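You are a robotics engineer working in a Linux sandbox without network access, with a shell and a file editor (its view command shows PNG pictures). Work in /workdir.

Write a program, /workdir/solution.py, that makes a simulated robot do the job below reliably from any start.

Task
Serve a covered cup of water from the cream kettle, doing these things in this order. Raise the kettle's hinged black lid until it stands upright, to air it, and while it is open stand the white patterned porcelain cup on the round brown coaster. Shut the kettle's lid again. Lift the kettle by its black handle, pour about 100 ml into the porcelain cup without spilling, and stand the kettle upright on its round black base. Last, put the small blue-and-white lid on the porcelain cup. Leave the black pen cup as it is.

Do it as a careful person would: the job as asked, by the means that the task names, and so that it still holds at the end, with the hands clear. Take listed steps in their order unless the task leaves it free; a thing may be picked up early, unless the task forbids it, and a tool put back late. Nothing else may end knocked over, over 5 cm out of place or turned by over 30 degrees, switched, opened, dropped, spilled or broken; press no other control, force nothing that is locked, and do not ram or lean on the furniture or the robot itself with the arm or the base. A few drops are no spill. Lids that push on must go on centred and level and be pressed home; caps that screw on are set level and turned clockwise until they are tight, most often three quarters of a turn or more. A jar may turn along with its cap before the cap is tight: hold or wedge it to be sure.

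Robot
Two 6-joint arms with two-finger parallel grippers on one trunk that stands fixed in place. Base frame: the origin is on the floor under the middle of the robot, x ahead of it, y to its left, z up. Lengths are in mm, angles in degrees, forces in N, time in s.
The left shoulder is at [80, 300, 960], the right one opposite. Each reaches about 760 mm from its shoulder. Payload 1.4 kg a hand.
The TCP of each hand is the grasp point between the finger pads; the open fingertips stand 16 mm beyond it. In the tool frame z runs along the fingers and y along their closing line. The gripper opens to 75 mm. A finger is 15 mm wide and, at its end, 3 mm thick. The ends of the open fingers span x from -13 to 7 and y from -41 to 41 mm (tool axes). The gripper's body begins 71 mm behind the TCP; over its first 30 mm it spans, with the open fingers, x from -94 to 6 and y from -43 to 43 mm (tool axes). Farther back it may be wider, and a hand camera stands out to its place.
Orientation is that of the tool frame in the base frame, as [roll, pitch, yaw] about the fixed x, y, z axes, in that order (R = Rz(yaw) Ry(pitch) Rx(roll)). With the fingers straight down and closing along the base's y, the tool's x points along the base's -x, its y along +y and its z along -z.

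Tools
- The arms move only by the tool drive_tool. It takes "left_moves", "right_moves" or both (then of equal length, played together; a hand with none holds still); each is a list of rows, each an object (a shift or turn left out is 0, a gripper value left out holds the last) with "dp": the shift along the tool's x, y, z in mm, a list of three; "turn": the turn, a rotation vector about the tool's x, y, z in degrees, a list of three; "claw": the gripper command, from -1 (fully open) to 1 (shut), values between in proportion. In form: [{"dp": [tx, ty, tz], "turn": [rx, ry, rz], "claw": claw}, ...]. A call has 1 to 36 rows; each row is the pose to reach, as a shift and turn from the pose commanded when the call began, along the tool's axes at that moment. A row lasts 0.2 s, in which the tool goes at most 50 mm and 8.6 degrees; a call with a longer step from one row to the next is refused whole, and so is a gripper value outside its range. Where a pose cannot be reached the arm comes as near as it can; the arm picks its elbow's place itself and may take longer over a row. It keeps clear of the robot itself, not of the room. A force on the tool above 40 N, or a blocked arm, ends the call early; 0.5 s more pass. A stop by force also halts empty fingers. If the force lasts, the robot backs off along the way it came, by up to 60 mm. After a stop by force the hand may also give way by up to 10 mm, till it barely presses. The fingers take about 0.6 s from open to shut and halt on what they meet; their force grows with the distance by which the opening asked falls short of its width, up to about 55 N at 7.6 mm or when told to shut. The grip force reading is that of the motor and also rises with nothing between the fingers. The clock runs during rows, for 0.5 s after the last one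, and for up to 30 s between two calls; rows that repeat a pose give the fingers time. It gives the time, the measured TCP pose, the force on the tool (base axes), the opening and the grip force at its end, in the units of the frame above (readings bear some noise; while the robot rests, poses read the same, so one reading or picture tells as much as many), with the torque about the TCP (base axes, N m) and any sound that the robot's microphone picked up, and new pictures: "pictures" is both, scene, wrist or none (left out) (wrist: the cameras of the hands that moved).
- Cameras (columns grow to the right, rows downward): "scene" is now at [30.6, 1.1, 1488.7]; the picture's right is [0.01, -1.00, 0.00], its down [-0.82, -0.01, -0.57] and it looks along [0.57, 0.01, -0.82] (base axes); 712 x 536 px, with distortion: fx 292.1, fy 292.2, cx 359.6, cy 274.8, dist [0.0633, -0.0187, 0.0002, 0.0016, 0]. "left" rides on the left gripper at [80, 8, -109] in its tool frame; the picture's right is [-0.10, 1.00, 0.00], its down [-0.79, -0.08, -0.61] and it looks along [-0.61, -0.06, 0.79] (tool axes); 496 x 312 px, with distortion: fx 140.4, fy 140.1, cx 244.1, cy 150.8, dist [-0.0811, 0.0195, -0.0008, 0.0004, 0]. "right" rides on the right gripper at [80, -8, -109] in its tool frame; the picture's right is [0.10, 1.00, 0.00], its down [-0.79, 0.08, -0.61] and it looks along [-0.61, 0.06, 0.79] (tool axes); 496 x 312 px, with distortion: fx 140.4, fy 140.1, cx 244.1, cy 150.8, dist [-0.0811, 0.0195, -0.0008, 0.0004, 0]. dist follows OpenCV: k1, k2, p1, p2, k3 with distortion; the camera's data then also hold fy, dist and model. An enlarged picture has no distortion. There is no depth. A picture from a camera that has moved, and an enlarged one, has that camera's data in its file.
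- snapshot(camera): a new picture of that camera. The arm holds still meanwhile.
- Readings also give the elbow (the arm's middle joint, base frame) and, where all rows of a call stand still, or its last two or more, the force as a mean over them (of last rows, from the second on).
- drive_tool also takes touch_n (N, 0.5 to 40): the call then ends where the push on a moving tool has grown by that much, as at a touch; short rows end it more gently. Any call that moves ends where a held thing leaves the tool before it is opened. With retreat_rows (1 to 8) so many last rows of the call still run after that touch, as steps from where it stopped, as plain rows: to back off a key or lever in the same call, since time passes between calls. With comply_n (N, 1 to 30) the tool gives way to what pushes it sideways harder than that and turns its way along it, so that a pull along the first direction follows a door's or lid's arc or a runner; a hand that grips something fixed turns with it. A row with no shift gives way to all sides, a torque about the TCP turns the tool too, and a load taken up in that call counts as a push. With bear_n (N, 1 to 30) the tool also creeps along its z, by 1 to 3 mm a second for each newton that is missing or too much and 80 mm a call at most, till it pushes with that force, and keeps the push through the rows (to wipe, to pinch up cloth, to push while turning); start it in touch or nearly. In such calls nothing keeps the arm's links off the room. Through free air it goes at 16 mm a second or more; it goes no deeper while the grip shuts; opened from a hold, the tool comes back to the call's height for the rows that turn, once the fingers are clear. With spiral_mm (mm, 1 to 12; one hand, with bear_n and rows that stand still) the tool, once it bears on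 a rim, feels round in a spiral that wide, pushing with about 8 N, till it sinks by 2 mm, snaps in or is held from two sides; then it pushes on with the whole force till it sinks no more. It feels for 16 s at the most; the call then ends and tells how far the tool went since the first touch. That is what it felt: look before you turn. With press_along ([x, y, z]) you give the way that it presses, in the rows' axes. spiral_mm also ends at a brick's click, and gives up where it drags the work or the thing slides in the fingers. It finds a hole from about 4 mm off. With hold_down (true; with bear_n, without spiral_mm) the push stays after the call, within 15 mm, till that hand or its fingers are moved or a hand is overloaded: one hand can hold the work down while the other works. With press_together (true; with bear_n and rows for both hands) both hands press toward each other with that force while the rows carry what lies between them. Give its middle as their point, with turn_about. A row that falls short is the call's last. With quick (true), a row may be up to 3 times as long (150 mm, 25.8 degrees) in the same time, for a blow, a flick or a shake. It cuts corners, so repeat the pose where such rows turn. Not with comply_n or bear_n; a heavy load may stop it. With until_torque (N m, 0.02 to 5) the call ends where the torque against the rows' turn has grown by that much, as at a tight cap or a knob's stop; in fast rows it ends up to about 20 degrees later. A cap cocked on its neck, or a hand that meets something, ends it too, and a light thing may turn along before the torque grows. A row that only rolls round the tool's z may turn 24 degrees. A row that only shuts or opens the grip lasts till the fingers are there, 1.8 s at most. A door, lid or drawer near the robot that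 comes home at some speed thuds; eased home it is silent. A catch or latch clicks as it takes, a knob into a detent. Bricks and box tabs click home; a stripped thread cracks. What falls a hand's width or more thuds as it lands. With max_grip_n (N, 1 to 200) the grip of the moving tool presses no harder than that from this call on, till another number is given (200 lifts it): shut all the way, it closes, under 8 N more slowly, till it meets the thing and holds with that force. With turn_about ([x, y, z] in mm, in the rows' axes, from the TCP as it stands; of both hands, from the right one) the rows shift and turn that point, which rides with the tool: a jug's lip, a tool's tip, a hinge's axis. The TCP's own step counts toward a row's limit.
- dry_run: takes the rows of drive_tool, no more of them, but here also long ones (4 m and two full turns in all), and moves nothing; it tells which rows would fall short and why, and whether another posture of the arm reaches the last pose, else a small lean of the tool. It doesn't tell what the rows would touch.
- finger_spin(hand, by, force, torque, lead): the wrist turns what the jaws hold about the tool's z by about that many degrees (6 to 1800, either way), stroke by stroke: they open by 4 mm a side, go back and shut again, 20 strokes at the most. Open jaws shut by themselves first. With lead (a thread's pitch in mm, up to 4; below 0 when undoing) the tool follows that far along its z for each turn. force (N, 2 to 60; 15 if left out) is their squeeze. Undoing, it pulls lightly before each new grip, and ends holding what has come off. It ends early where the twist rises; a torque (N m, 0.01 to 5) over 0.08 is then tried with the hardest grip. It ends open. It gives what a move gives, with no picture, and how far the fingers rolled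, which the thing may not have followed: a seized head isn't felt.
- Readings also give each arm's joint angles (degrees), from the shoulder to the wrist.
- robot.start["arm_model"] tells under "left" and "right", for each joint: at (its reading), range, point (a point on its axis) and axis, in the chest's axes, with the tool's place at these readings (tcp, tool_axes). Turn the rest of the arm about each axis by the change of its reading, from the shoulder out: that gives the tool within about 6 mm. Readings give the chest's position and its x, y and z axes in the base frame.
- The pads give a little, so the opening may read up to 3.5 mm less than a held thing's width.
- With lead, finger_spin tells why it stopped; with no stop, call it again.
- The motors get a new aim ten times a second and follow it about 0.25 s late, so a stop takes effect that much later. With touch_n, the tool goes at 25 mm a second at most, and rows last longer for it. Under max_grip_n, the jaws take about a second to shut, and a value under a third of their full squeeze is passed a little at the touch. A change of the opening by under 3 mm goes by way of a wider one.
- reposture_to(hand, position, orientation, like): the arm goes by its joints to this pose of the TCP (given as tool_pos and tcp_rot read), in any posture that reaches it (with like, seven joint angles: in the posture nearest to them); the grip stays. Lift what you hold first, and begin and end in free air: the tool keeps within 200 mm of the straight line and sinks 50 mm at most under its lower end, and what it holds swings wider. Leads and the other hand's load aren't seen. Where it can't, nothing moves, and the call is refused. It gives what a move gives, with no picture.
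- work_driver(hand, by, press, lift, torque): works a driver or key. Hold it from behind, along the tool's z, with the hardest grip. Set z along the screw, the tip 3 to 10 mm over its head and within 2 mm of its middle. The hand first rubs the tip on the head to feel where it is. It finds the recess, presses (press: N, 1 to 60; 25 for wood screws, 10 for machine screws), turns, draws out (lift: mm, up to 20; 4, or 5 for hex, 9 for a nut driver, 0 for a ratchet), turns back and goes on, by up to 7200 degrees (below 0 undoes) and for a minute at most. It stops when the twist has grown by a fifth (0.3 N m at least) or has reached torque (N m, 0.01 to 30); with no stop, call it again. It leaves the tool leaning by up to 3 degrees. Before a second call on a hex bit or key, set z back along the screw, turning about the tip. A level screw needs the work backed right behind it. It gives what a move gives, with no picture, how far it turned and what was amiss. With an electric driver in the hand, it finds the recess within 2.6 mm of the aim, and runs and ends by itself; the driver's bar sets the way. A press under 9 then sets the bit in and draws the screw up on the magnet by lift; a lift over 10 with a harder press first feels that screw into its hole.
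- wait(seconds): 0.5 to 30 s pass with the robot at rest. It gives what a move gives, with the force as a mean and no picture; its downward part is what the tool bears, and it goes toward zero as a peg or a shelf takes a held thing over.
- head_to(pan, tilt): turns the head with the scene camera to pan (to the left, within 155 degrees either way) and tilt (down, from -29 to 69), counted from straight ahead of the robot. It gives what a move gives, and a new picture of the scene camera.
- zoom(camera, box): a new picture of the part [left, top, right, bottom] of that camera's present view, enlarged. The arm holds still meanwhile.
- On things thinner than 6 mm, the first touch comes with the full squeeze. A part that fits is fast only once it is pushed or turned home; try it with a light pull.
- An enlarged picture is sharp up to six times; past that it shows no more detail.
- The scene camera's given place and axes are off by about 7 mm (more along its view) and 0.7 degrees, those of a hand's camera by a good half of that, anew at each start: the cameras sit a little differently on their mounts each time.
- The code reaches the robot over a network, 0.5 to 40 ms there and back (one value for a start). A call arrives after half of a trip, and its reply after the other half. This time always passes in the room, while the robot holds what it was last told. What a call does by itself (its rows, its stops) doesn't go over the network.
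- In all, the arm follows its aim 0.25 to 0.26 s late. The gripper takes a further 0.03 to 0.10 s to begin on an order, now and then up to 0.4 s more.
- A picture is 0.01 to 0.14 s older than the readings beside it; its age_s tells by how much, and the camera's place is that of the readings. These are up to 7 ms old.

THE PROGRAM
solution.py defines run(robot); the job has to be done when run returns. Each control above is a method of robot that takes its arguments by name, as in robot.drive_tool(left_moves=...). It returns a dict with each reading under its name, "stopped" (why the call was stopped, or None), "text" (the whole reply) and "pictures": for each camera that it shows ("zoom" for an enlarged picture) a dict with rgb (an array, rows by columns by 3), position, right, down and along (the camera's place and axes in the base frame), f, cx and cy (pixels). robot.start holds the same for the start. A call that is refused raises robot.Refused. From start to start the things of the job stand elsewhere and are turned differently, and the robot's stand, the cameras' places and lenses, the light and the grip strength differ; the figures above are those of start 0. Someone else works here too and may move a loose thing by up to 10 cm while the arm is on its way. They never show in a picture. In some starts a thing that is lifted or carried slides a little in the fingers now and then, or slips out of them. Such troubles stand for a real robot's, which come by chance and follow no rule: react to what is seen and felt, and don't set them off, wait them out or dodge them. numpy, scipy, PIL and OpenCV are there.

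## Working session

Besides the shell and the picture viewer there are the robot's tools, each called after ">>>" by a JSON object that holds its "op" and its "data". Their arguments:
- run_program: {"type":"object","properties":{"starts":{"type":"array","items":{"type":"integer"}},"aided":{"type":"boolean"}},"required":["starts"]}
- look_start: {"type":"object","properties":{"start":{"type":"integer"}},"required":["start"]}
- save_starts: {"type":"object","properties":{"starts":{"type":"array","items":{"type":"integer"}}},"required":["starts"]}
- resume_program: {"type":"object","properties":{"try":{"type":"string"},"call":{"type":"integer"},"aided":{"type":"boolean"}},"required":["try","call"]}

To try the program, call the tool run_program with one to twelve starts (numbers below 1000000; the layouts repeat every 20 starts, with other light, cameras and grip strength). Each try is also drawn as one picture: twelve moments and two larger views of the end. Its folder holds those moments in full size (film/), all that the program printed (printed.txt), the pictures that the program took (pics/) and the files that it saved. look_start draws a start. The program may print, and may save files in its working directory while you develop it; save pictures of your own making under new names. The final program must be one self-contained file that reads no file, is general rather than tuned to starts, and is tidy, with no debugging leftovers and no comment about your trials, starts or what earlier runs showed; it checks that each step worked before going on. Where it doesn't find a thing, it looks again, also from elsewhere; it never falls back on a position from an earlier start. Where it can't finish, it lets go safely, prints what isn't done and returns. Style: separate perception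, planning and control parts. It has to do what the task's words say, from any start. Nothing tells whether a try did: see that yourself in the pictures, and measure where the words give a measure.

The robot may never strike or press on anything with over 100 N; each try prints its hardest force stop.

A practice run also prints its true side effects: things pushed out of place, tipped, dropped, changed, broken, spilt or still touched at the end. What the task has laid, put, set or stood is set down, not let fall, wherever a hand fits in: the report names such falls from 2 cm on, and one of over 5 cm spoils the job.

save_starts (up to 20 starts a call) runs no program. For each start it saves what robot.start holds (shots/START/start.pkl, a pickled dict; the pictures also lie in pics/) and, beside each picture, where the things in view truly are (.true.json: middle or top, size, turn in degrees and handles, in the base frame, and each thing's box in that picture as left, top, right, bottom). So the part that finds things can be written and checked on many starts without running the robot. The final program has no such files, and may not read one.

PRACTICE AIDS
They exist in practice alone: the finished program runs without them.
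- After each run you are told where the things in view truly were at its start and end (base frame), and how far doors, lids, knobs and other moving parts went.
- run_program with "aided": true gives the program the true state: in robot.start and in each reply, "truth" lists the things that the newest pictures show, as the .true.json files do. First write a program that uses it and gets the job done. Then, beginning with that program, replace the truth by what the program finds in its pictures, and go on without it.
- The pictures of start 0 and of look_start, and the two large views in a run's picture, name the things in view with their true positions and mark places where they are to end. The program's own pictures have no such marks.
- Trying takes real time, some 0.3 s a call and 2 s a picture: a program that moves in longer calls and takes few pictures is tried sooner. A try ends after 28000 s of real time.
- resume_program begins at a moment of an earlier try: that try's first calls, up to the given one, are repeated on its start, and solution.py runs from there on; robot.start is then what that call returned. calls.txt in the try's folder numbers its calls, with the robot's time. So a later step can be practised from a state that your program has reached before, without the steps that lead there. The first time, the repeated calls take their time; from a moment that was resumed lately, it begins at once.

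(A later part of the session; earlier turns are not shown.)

View /workdir/runs/062_start311/film.png

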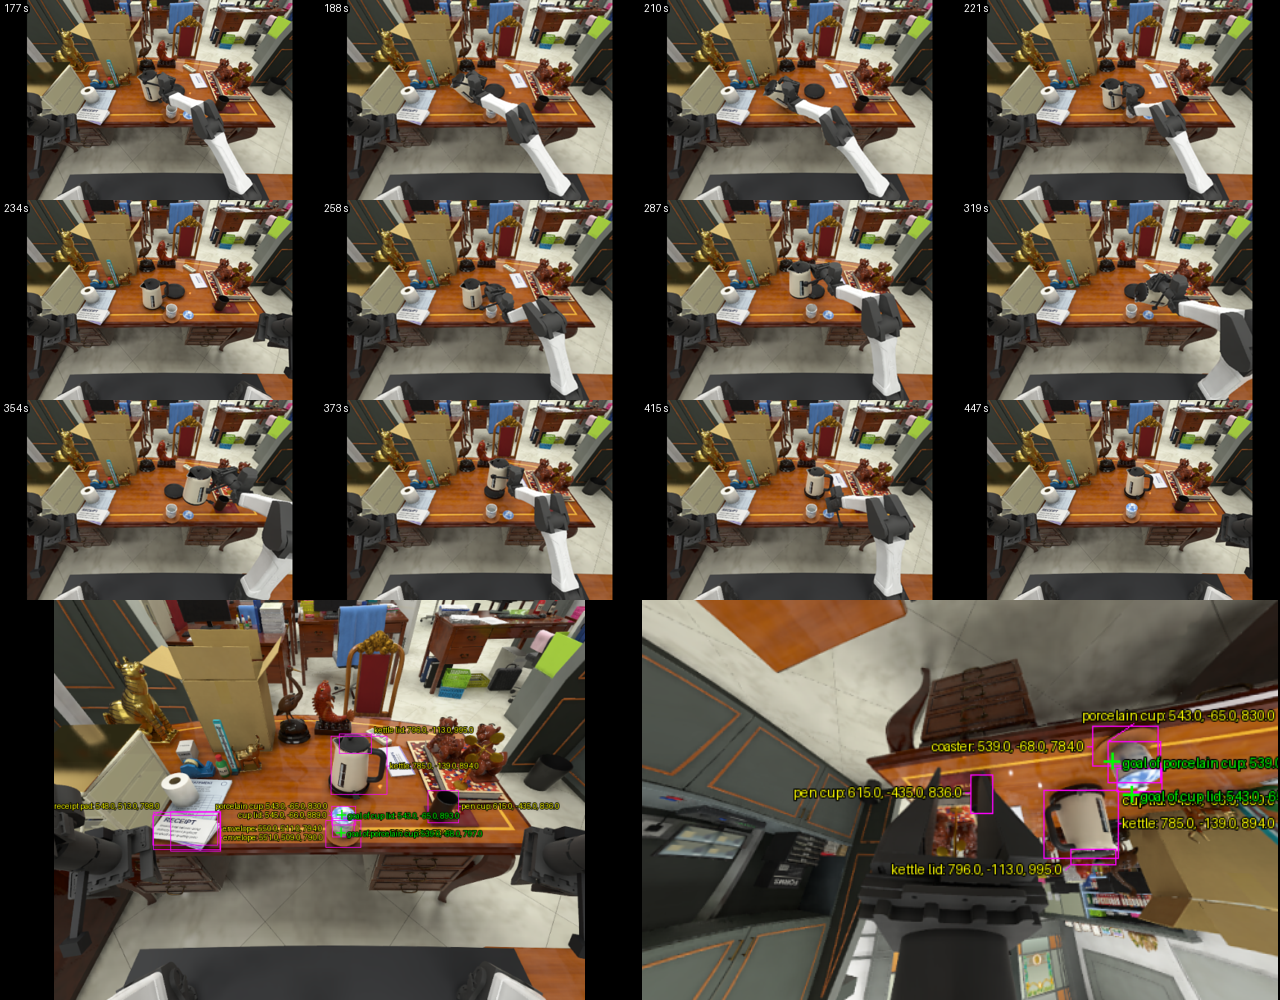

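>>> {"op": "run_program", "data": {"starts": [412,411,416]}}

```text
start 412: the program ran to its end; ended at 411 s after 478 calls; force stops 0; side effects: none; picture: runs/063_start412/film.png
truly, at the start (base frame, mm): kettle lid middle [535.0, -89.0, 979.0], turned to -0.0 degrees (shut 0.0, open 82.0); porcelain cup middle [503.0, -275.0, 823.0], turned -73.0 degrees; coaster middle [351.0, -244.0, 784.0], turned 88.0 degrees; kettle middle [535.0, -61.0, 878.0], turned 91.0 degrees; cup lid middle [340.0, -372.0, 796.0], turned 104.0 degrees; receipt pad middle [348.0, 413.0, 798.0], turned -98.0 degrees; envelope middle [350.0, 411.0, 794.0], turned -105.0 degrees; envelope middle [351.0, 409.0, 790.0], turned -110.0 degrees; paper stack middle [484.0, 415.0, 784.0], turned -93.0 degrees; tissue roll middle [505.0, 462.0, 839.0], turned -90.0 degrees; pen cup middle [415.0, -535.0, 836.0], turned -90.0 degrees; balm bottle middle [665.0, 350.0, 832.0], turned -90.0 degrees; desk thermometer middle [685.0, 309.0, 908.0], turned -89.0 degrees; notebook middle [415.0, -585.0, 783.0], turned -90.0 degrees; bull figurine middle [717.0, 234.0, 862.0], turned -80.0 degrees; tape dispenser middle [670.0, 465.0, 816.0], turned -85.0 degrees
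truly, at the end (base frame, mm): kettle lid middle [720.0, -215.0, 995.0], turned to -0.0 degrees (shut 0.0, open 82.0); porcelain cup middle [353.0, -243.0, 830.0], turned -70.0 degrees; coaster middle [351.0, -244.0, 784.0], turned 88.0 degrees; kettle middle [721.0, -187.0, 894.0], turned 90.0 degrees; cup lid middle [355.0, -242.0, 889.0], turned 144.0 degrees; receipt pad middle [348.0, 413.0, 798.0], turned -98.0 degrees; envelope middle [350.0, 411.0, 794.0], turned -105.0 degrees; envelope middle [351.0, 409.0, 790.0], turned -110.0 degrees; pen cup middle [415.0, -535.0, 836.0], turned -90.0 degrees; top plastic drawer middle [426.0, 653.0, 973.0], slid to 0.0 (shut 0.0, open 220.0); tissue roll middle [505.0, 462.0, 839.0], turned -90.0 degrees; paper stack middle [484.0, 415.0, 784.0], turned -93.0 degrees; drawer tower middle [435.0, 653.0, 915.0], turned -90.0 degrees; gold foil board middle [450.0, 668.0, 1051.0], turned -87.0 degrees; middle plastic drawer middle [426.0, 653.0, 890.0], slid to 0.0 (shut 0.0, open 220.0); notebook middle [415.0, -585.0, 783.0], turned -90.0 degrees
truly, parts that move: kettle lid turns from 0 (shut) to 82 (open) degrees: -0 at the start, -0 to 82 on the way, -0 at the end; top plastic drawer slides from 0 (shut) to 220 (open) mm: 0 at the start, 0 to 0 on the way, 0 at the end; middle plastic drawer slides from 0 (shut) to 220 (open) mm: 0 at the start, 0 to 0 on the way, 0 at the end; windmill rotor turns from 0 (shut) to 360 (open) degrees: 0 at the start, 0 to 0 on the way, 0 at the end; kettle switch turns from 0 (shut) to 14 (open) degrees: -0 at the start, -0 to -0 on the way, 0 at the end; right top desk drawer slides from 0 (shut) to 360 (open) mm: 0 at the start, 0 to 0 on the way, 0 at the end
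While trying to pour the water: there is no way to reach the base with this arm.
While trying to put the lid on the cup: the cup lid is not to be seen.
Done: the covered cup holds about 97 ml.

start 411: the program ran to its end; ended at 351 s after 403 calls; force stops 0; side effects: none; picture: runs/063_start411/film.png
truly, at the start (base frame, mm): kettle lid middle [711.0, 67.0, 979.0], turned to -0.0 degrees (shut 0.0, open 82.0); porcelain cup middle [676.0, -264.0, 823.0], turned -173.0 degrees; coaster middle [539.0, -68.0, 784.0], turned 97.0 degrees; kettle middle [710.0, 39.0, 878.0], turned -90.0 degrees; kettle base top [800.0, -110.0, 797.0], turned 90.0 degrees; cup lid middle [550.0, -194.0, 796.0], turned 86.0 degrees; pen cup middle [615.0, -435.0, 836.0], turned -90.0 degrees; receipt pad middle [548.0, 513.0, 798.0], turned -98.0 degrees; envelope middle [550.0, 511.0, 794.0], turned -105.0 degrees; envelope middle [551.0, 509.0, 790.0], turned -110.0 degrees; notebook middle [615.0, -485.0, 783.0], turned -90.0 degrees; kettle switch middle [613.0, 15.0, 802.0], turned to -0.0 degrees (shut 0.0, open 14.0); paper stack middle [684.0, 515.0, 784.0], turned -93.0 degrees; tissue roll middle [705.0, 562.0, 839.0], turned -90.0 degrees; brass windmill middle [735.0, -550.0, 921.0], turned -125.0 degrees; windmill rotor middle [722.0, -541.0, 1011.0], turned to 0.0 degrees (shut 0.0, open 360.0)
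truly, at the end (base frame, mm): kettle lid middle [794.0, -115.0, 995.0], turned to -0.0 degrees (shut 0.0, open 82.0); porcelain cup middle [543.0, -66.0, 830.0], turned -152.0 degrees; coaster middle [539.0, -68.0, 784.0], turned 97.0 degrees; kettle middle [784.0, -141.0, 894.0], turned -110.0 degrees; cup lid middle [545.0, -64.0, 889.0], turned 100.0 degrees; receipt pad middle [548.0, 513.0, 798.0], turned -98.0 degrees; envelope middle [550.0, 511.0, 794.0], turned -105.0 degrees; envelope middle [551.0, 509.0, 790.0], turned -110.0 degrees; pen cup middle [615.0, -435.0, 836.0], turned -90.0 degrees
truly, parts that move: kettle lid turns from 0 (shut) to 82 (open) degrees: -0 at the start, -0 to 82 on the way, -0 at the end; kettle switch turns from 0 (shut) to 14 (open) degrees: -0 at the start, -0 to -0 on the way, 0 at the end; windmill rotor turns from 0 (shut) to 360 (open) degrees: 0 at the start, 0 to 0 on the way, 0 at the end; right shallow desk drawer slides from 0 (shut) to 360 (open) mm: 0 at the start, 0 to 0 on the way, 0 at the end; right top desk drawer slides from 0 (shut) to 360 (open) mm: 0 at the start, 0 to 0 on the way, 0 at the end; remote cooler key slides from 0 (shut) to 3 (open) mm: -0 at the start, -0 to -0 on the way, -0 at the end
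Done: the covered cup holds about 104 ml.

start 416: the program ran to its end; ended at 364 s after 431 calls; force stops 0; side effects: none; picture: runs/063_start416/film.png
truly, at the start (base frame, mm): kettle lid middle [711.0, 67.0, 979.0], turned to -0.0 degrees (shut 0.0, open 82.0); porcelain cup middle [650.0, -262.0, 823.0], turned 7.0 degrees; coaster middle [554.0, -123.0, 784.0], turned 90.0 degrees; kettle middle [710.0, 39.0, 878.0], turned -90.0 degrees; kettle base top [800.0, -110.0, 797.0], turned 90.0 degrees; cup lid middle [541.0, -240.0, 796.0], turned -179.0 degrees; pen cup middle [615.0, -435.0, 836.0], turned -90.0 degrees; receipt pad middle [548.0, 513.0, 798.0], turned -98.0 degrees; envelope middle [550.0, 511.0, 794.0], turned -105.0 degrees; envelope middle [551.0, 509.0, 790.0], turned -110.0 degrees; notebook middle [615.0, -485.0, 783.0], turned -90.0 degrees; kettle switch middle [613.0, 15.0, 802.0], turned to -0.0 degrees (shut 0.0, open 14.0); paper stack middle [684.0, 515.0, 784.0], turned -93.0 degrees; tissue roll middle [705.0, 562.0, 839.0], turned -90.0 degrees; brass windmill middle [735.0, -550.0, 921.0], turned -125.0 degrees; windmill rotor middle [722.0, -541.0, 1011.0], turned to 0.0 degrees (shut 0.0, open 360.0)
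truly, at the end (base frame, mm): kettle lid middle [804.0, -113.0, 995.0], turned to -0.0 degrees (shut 0.0, open 82.0); porcelain cup middle [557.0, -120.0, 830.0], turned 22.0 degrees; coaster middle [554.0, -123.0, 784.0], turned 90.0 degrees; kettle middle [794.0, -139.0, 894.0], turned -110.0 degrees; cup lid middle [559.0, -120.0, 889.0], turned -167.0 degrees; receipt pad middle [548.0, 513.0, 798.0], turned -98.0 degrees; envelope middle [550.0, 511.0, 794.0], turned -105.0 degrees; envelope middle [551.0, 509.0, 790.0], turned -110.0 degrees; pen cup middle [615.0, -435.0, 836.0], turned -90.0 degrees
truly, parts that move: kettle lid turns from 0 (shut) to 82 (open) degrees: -0 at the start, -0 to 82 on the way, -0 at the end; kettle switch turns from 0 (shut) to 14 (open) degrees: -0 at the start, -0 to -0 on the way, 0 at the end; windmill rotor turns from 0 (shut) to 360 (open) degrees: 0 at the start, 0 to 0 on the way, 0 at the end; right shallow desk drawer slides from 0 (shut) to 360 (open) mm: 0 at the start, 0 to 0 on the way, 0 at the end; right top desk drawer slides from 0 (shut) to 360 (open) mm: 0 at the start, 0 to 0 on the way, 0 at the end; remote cooler key slides from 0 (shut) to 3 (open) mm: -0 at the start, -0 to -0 on the way, -0 at the end; remote warmer key slides from 0 (shut) to 3 (open) mm: -0 at the start, -0 to -0 on the way, -0 at the end
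Done: the covered cup holds about 94 ml.
```

View /workdir/runs/063_start412/film.png

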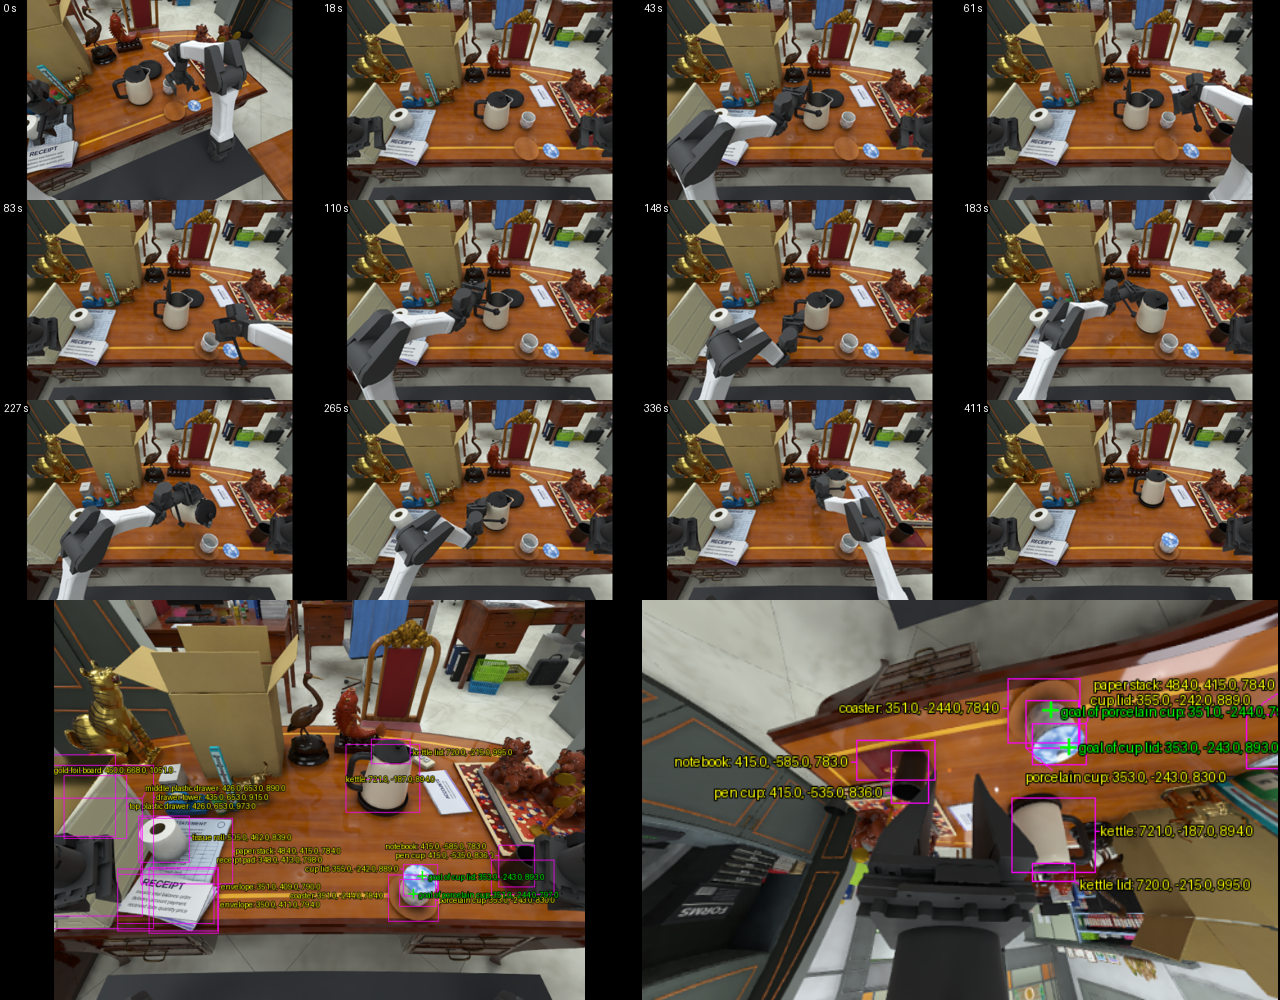

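```bash
cd /workdir && cat src/c3_eyes.py && tail -75 runs/063_start412/calls.txt | cut -c1-150; ls runs/063_start412/pics | tail -50
```

```text
# ======================================================================================
# Perception, third part: what the job asks of the cameras
# ======================================================================================

SURE = {"kettle": 0.5, "cup": 0.6, "cup lid": 0.65, "coaster": 0.65, "base": 0.45, "pen cup": 0.5}  # least scores
DESK_CORNERS = np.array(list(product((420, 950), (-520, 520), [DESK])))


def hull(name, pose, lid_angle=0.0):
    """Points that enclose a thing."""
    posts = POSTS[name] + (OPEN_LID_POSTS if name == "kettle" and lid_angle > 10 else [])
    return pose.at(np.vstack([ring(radius, z, 8) + (x, y, 0) for x, y, radius, top in posts for z in (0, top)]))


def spread_of(name, shift, turn):
    return (shift, shift, shift, turn, turn, turn if name == "kettle" else FIXED)


def desk_spread(name, camera):
    rise, lean = (10, 0.7) if camera == "scene" else (25, 3)
    return (25, 25, rise, lean, lean, 10 if name == "kettle" else FIXED)


def is_sure(name, fit, strictness=1.0):
    """Whether a fit is good enough; the less of the thing shows, the better that has to fit."""
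    return fit.share > 0.15 and fit.score > strictness * (SURE[name] + 0.8 * max(0, 0.45 - fit.share))


class Eyes:
    """The head's camera gives the scene. A hand's camera gives things as that hand's readings would have them."""

    def __init__(self, link):
        self.link = link
        self.pictures = dict(link.reading["pictures"])
        self.starts = {side: link.hand(side) for side in SIDES}
        self.shifts = {camera: np.zeros(3) for camera in self.pictures}  # the errors found in their places
        self.finger_scores = dict.fromkeys(SIDES, 0.4)  # that a new calibration has to beat

    def turn_head(self, pan, tilt):
        self.pictures["scene"] = self.link.call("head_to", pan=pan, tilt=tilt)["pictures"]["scene"]

    def look(self, camera, points, border):
        """An enlarged view of these points, with a border in mm."""
        plain, shift = View(self.pictures[camera]), self.shifts[camera]
        seen = np.vstack([points + sign * border * axis for axis in np.eye(3) for sign in (1, -1)])
        if camera != "scene":
            hand = self.link.hand(camera)
            seen, shift = (self.starts[camera] @ hand.inverse()).at(seen), hand.R @ shift
        pixels = plain.project(seen)
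        low = np.clip(pixels.min(0), 0, plain.size - 30)
        box = [int(value) for value in (*low, *np.clip(pixels.max(0), low + 30, plain.size))]
        view = View(self.link.call("zoom", camera=camera, box=box)["pictures"]["zoom"], shift)
        view.blockers = np.vstack([self.robot_balls(side, camera) for side in SIDES])
        return view

    def robot_balls(self, side, camera):
        hand = self.link.hand(side)
        fingers = placed(hand, finger_balls(self.link.width(side)))
        return np.vstack([fingers, placed(hand, PALM[2:4]) if side == camera else arm_balls(side, hand)])

    @staticmethod
    def block(view, things, but):
        view.blockers = np.vstack([view.blockers] + [placed(pose, BALLS[name]) for name, pose in things.items()
                                                     if name in BALLS and name != but])
        return view

    def calibrate(self, side):
        """Find how a hand's camera sits on its mount from the fingers in its picture; tell whether they fit well."""
        hand, width = self.link.hand(side), self.link.width(side)
        view = self.look(side, hand.at(finger_balls(width)[:8, :3]), 18)
        view.blockers = view.blockers[:0]
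        fit = fit_fingers(view, hand, width)
        if fit.score > self.finger_scores[side]:
            self.finger_scores[side] = fit.score
            self.shifts[side] = self.shifts[side] - hand.inverse().at(fit.pose.p)
        return fit.score > 0.8

    # ---- the scene

    def confirm(self, name, guess, scene, camera):
        """The scene with this thing as the camera sees it near the guess, or None if it isn't there."""
        view = self.block(self.look(camera, hull(name, guess, LID_OPEN), 30), scene.things, name)
        spread = desk_spread(name, camera)
        fit = lock_on(view, shape_of(name, scene.lid_angle), guess, 21, spread)
        if name == "kettle":
            scene = scene._replace(lid_angle=best_lid_angle(view, fit.pose))
            fit = refine(view, shape_of(name, scene.lid_angle), fit.pose, guess, spread, (4, 2.5, 2))
        return scene.having(name, fit.pose.upright()) if is_sure(name, fit) else None

    def search(self, name, scene, camera="scene"):
        """The scene with this thing wherever the camera sees it on the desk, or None."""
        view = self.block(self.look(camera, DESK_CORNERS, 60), scene.things, name)
        guesses = [fit.pose.upright() for fit in candidates(view, name, scene.lid_angle, desk_spread(name, camera))[:3]]
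        if name == "coaster" and "cup" in scene.things:
            guesses.append(scene.things["cup"].shifted(-COASTER_HEIGHT * UP))
        for guess in guesses:
            found = self.confirm(name, guess, scene, camera)
            if found:
                return found
        return None

    def screened(self, name, scene):
        """Whether the arms or the other things hide this thing's place from the head."""
        view = View(self.pictures["scene"], self.shifts["scene"])
        view.blockers = np.vstack([self.robot_balls(side, "scene") for side in SIDES])
        outline = shape_of(name)(scene.things[name].inverse().at(view.eye)).placed(scene.things[name])
        return self.block(view, scene.things, name).shows(outline.points).mean() < 0.4

    def find(self, name, scene):
        """The scene brought up to date for this thing, which is left out if it is gone from sight."""
        if name not in scene.things:
            return self.search(name, scene) or scene
        return (self.confirm(name, scene.things[name], scene, "scene") or self.search(name, scene)
                or (scene if self.screened(name, scene) else scene.without(name)))

    def survey(self, scene):
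        for name in SURE:
            scene = self.find(name, scene)
        return scene

    def first_survey(self):
        """What the head finds, with its height corrected so that the things stand on the desk."""
        self.turn_head(0, 48)
        scene = Scene({}, 0.0, np.array(self.pictures["scene"]["position"], float))
        for _ in range(2):
            scene = self.survey(scene)
            error = np.median([pose.p[2] - DESK for pose in scene.things.values()] or [0]) * UP
            self.shifts["scene"], scene = self.shifts["scene"] - error, scene.shifted(-error)
        return scene

    # ---- what the hands' cameras see

    def search_aside(self, side, name, scene):
        """Like search, with a hand's camera. The kettle, where it is known, ties that view to the head's."""
        found = self.search(name, scene, side)
        if found is None:
            return scene
        pose = found.things[name]
        if "kettle" in scene.things:
            with suppress(Trouble):
                kettle = scene.things["kettle"]
                pose = kettle @ self.close_up(side, "kettle", kettle, 60, scene.lid_angle).inverse() @ pose
        return found.having(name, Pose(np.append(pose.p[:2], DESK), pose.upright().R))

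    def close_up(self, side, name, guess, leeway, lid_angle=0.0, others=None):
        """A standing thing, as a hand's camera sees it near the guess."""
        view = self.block(self.look(side, hull(name, guess, lid_angle), leeway), others or {}, name)
        fit = lock_on(view, shape_of(name, lid_angle), guess, leeway, spread_of(name, leeway, leeway / 5))
        if not is_sure(name, fit, 0.85):
            raise Trouble(f"the {side} hand's camera does not find the {name}")
        return fit.pose

    def grip(self, side, name, grip):
        """The hand's pose in the frame of the small thing that it holds, or None if that isn't seen well."""
        hand = self.link.hand(side)
        guesses = [hand @ other.inverse() for other in slipped_grips(name, grip)]
        fit = track(self.look(side, hull(name, guesses[0]), 30), name, guesses, 6)
        return fit.pose.inverse() @ hand if is_sure(name, fit, 0.8) else None

    def follow(self, name, guesses, scene):
        """A held thing as the head sees it, or None where too little of it shows. The likeliest guess comes first."""
        view = self.block(self.look("scene", hull(name, guesses[0]), 60), scene.things, name)
        fit = track(view, name, guesses, 18)
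        return fit.pose if is_sure(name, fit) else None

    def water(self, camera, cup, others):
        """How much water (ml) the cup holds. Its pose is given as this camera has it."""
        view = self.block(self.look(camera, hull("cup", cup), 9), others, "cup")
        fit = lock_on(view, shape_of("cup"), cup, 9, spread_of("cup", 9, 1))
        if not is_sure("cup", fit, 0.85):
            raise Trouble("the cup is not seen where the water is to go")
        view.blockers = view.blockers[:0]
        return volume_at(water_level(view, fit.pose))


def track(view, name, guesses, leeway):
    """Fit a thing at the first guess; unless that fits well, try the others that match best."""
    shape, spread = shape_of(name), spread_of(name, leeway, 6)
    fits = [lock_on(view, shape, guesses[0], leeway, spread)]
    if not is_sure(name, fits[0], 1.1):
        shifts = np.array(list(product((-6, 0, 6), repeat=2))) @ view.axes[:2]
        scores = [match(view, in_sight(view, shape, pose), shifts, 4).max() for pose in guesses]
        fits += [lock_on(view, shape, guesses[k], leeway, spread) for k in np.argsort(scores)[-5:]]
    return max(fits, key=lambda fit: fit.score)


def slipped_grips(name, grip):
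    """The grip, then where else the hand may be on a thing that has slid in its fingers."""
    if name != "kettle":
        return [grip] + [grip.turned(rot(grip.R[:, 1], turn), grip.p).backed(back)
                         for turn, back in product(range(-40, 41, 10), (0, 6))]
    shifts = [np.array([x, grip.p[1], z]) - grip.p for x, z in [(-78, 178)] + HANDLE[1:6]]
    return [grip] + [grip.turned(rot(Y, nod) @ rot(UP, swing), grip.p).shifted(shift)
                     for shift, nod, swing in product(shifts, range(-70, 51, 10), (-12, 0, 12))]


404 352.6 s zoom
405 352.7 s zoom
406 352.8 s zoom
407 352.9 s zoom
408 354.2 s drive_tool
409 357.4 s drive_tool
410 357.4 s zoom
411 357.5 s zoom
412 358.4 s zoom
413 358.5 s zoom
414 358.6 s zoom
415 361.9 s drive_tool
416 361.9 s zoom
417 362.2 s zoom
418 362.3 s zoom
419 362.4 s zoom
420 363.3 s zoom
421 363.4 s zoom
422 363.5 s zoom
423 363.7 s zoom
424 364.7 s drive_tool
425 369.1 s drive_tool
426 369.1 s zoom
427 369.2 s zoom
428 370.6 s drive_tool
429 371.7 s drive_tool
430 372.9 s drive_tool
431 374.0 s drive_tool
432 374.1 s zoom
433 375.3 s drive_tool
434 376.4 s drive_tool
435 376.5 s zoom
436 377.7 s drive_tool
437 378.4 s drive_tool
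438 380.8 s drive_tool
439 381.8 s wait
440 382.6 s reposture_to
441 383.9 s drive_tool
442 384.9 s wait
443 386.0 s wait
444 386.0 s zoom
445 386.1 s zoom
446 386.2 s zoom
447 390.7 s drive_tool
448 391.8 s wait
449 392.8 s wait
450 392.8 s zoom
451 392.9 s zoom
452 393.0 s zoom
453 394.1 s wait
454 394.2 s zoom
455 394.3 s zoom
456 394.4 s zoom
457 395.8 s drive_tool
458 396.8 s wait
459 397.9 s wait
460 397.9 s zoom
461 398.0 s zoom
462 398.1 s zoom
463 399.3 s drive_tool
464 400.4 s wait
465 401.1 s reposture_to
466 401.9 s reposture_to
467 402.6 s reposture_to
468 403.4 s reposture_to
469 404.1 s reposture_to
470 405.3 s drive_tool
471 406.8 s drive_tool
472 410.0 s drive_tool
473 410.0 s zoom
474 410.3 s zoom
475 410.5 s zoom
476 410.6 s zoom
477 410.7 s zoom
478 410.8 s zoom
459_zoom.json
459_zoom.png
460_zoom.json
460_zoom.png
461_zoom.json
461_zoom.png
464_zoom.json
464_zoom.png
465_zoom.json
465_zoom.png
471_zoom.json
471_zoom.png
474_zoom.json
474_zoom.png
483_zoom.json
483_zoom.png
484_zoom.json
484_zoom.png
485_zoom.json
485_zoom.png
490_zoom.json
490_zoom.png
491_zoom.json
491_zoom.png
492_zoom.json
492_zoom.png
494_zoom.json
494_zoom.png
495_zoom.json
495_zoom.png
496_zoom.json
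496_zoom.png
500_zoom.json
500_zoom.png
501_zoom.json
501_zoom.png
502_zoom.json
502_zoom.png
513_zoom.json
513_zoom.png
514_zoom.json
514_zoom.png
515_zoom.json
515_zoom.png
516_zoom.json
516_zoom.png
517_zoom.json
517_zoom.png
518_zoom.json
518_zoom.png
```

```bash
cd /workdir && cat dev/vp.py; ls runs/063_start412/pics | grep png | tail -48 | head -26 | tr '\n' ' '
```

```text
import sys,cv2,numpy as np,glob
run,cols,w=sys.argv[1],int(sys.argv[2]),int(sys.argv[3])
ims=[]
for a in sys.argv[4:]:
    for f in sorted(glob.glob('/workdir/runs/%s/pics/%03d_*.png'%(run,int(a)))):
        im=cv2.imread(f); h=int(im.shape[0]*w/im.shape[1]); im=cv2.resize(im,(w,h),interpolation=cv2.INTER_AREA)
        cv2.putText(im,f.split('/')[-1][:-4],(4,16),0,0.5,(0,255,255),1); ims.append(im)
H=max(i.shape[0] for i in ims)
ims=[np.vstack([i,np.zeros((H-i.shape[0],w,3),np.uint8)]) for i in ims]
while len(ims)%cols: ims.append(np.zeros((H,w,3),np.uint8))
cv2.imwrite('/workdir/pics/m.png',np.vstack([np.hstack(ims[i:i+cols]) for i in range(0,len(ims),cols)]))
411_zoom.png 416_zoom.png 417_zoom.png 418_zoom.png 419_zoom.png 421_zoom.png 425_zoom.png 439_zoom.png 440_zoom.png 441_zoom.png 442_zoom.png 443_zoom.png 444_zoom.png 448_zoom.png 449_zoom.png 450_zoom.png 451_zoom.png 452_zoom.png 454_zoom.png 455_zoom.png 456_zoom.png 457_zoom.png 458_zoom.png 459_zoom.png 460_zoom.png 461_zoom.png 
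```

```bash
cd /workdir && python3 dev/vp.py 063_start412 3 420 448 449 450 451 452 464 465 471 474
```

```text
(no output)
```

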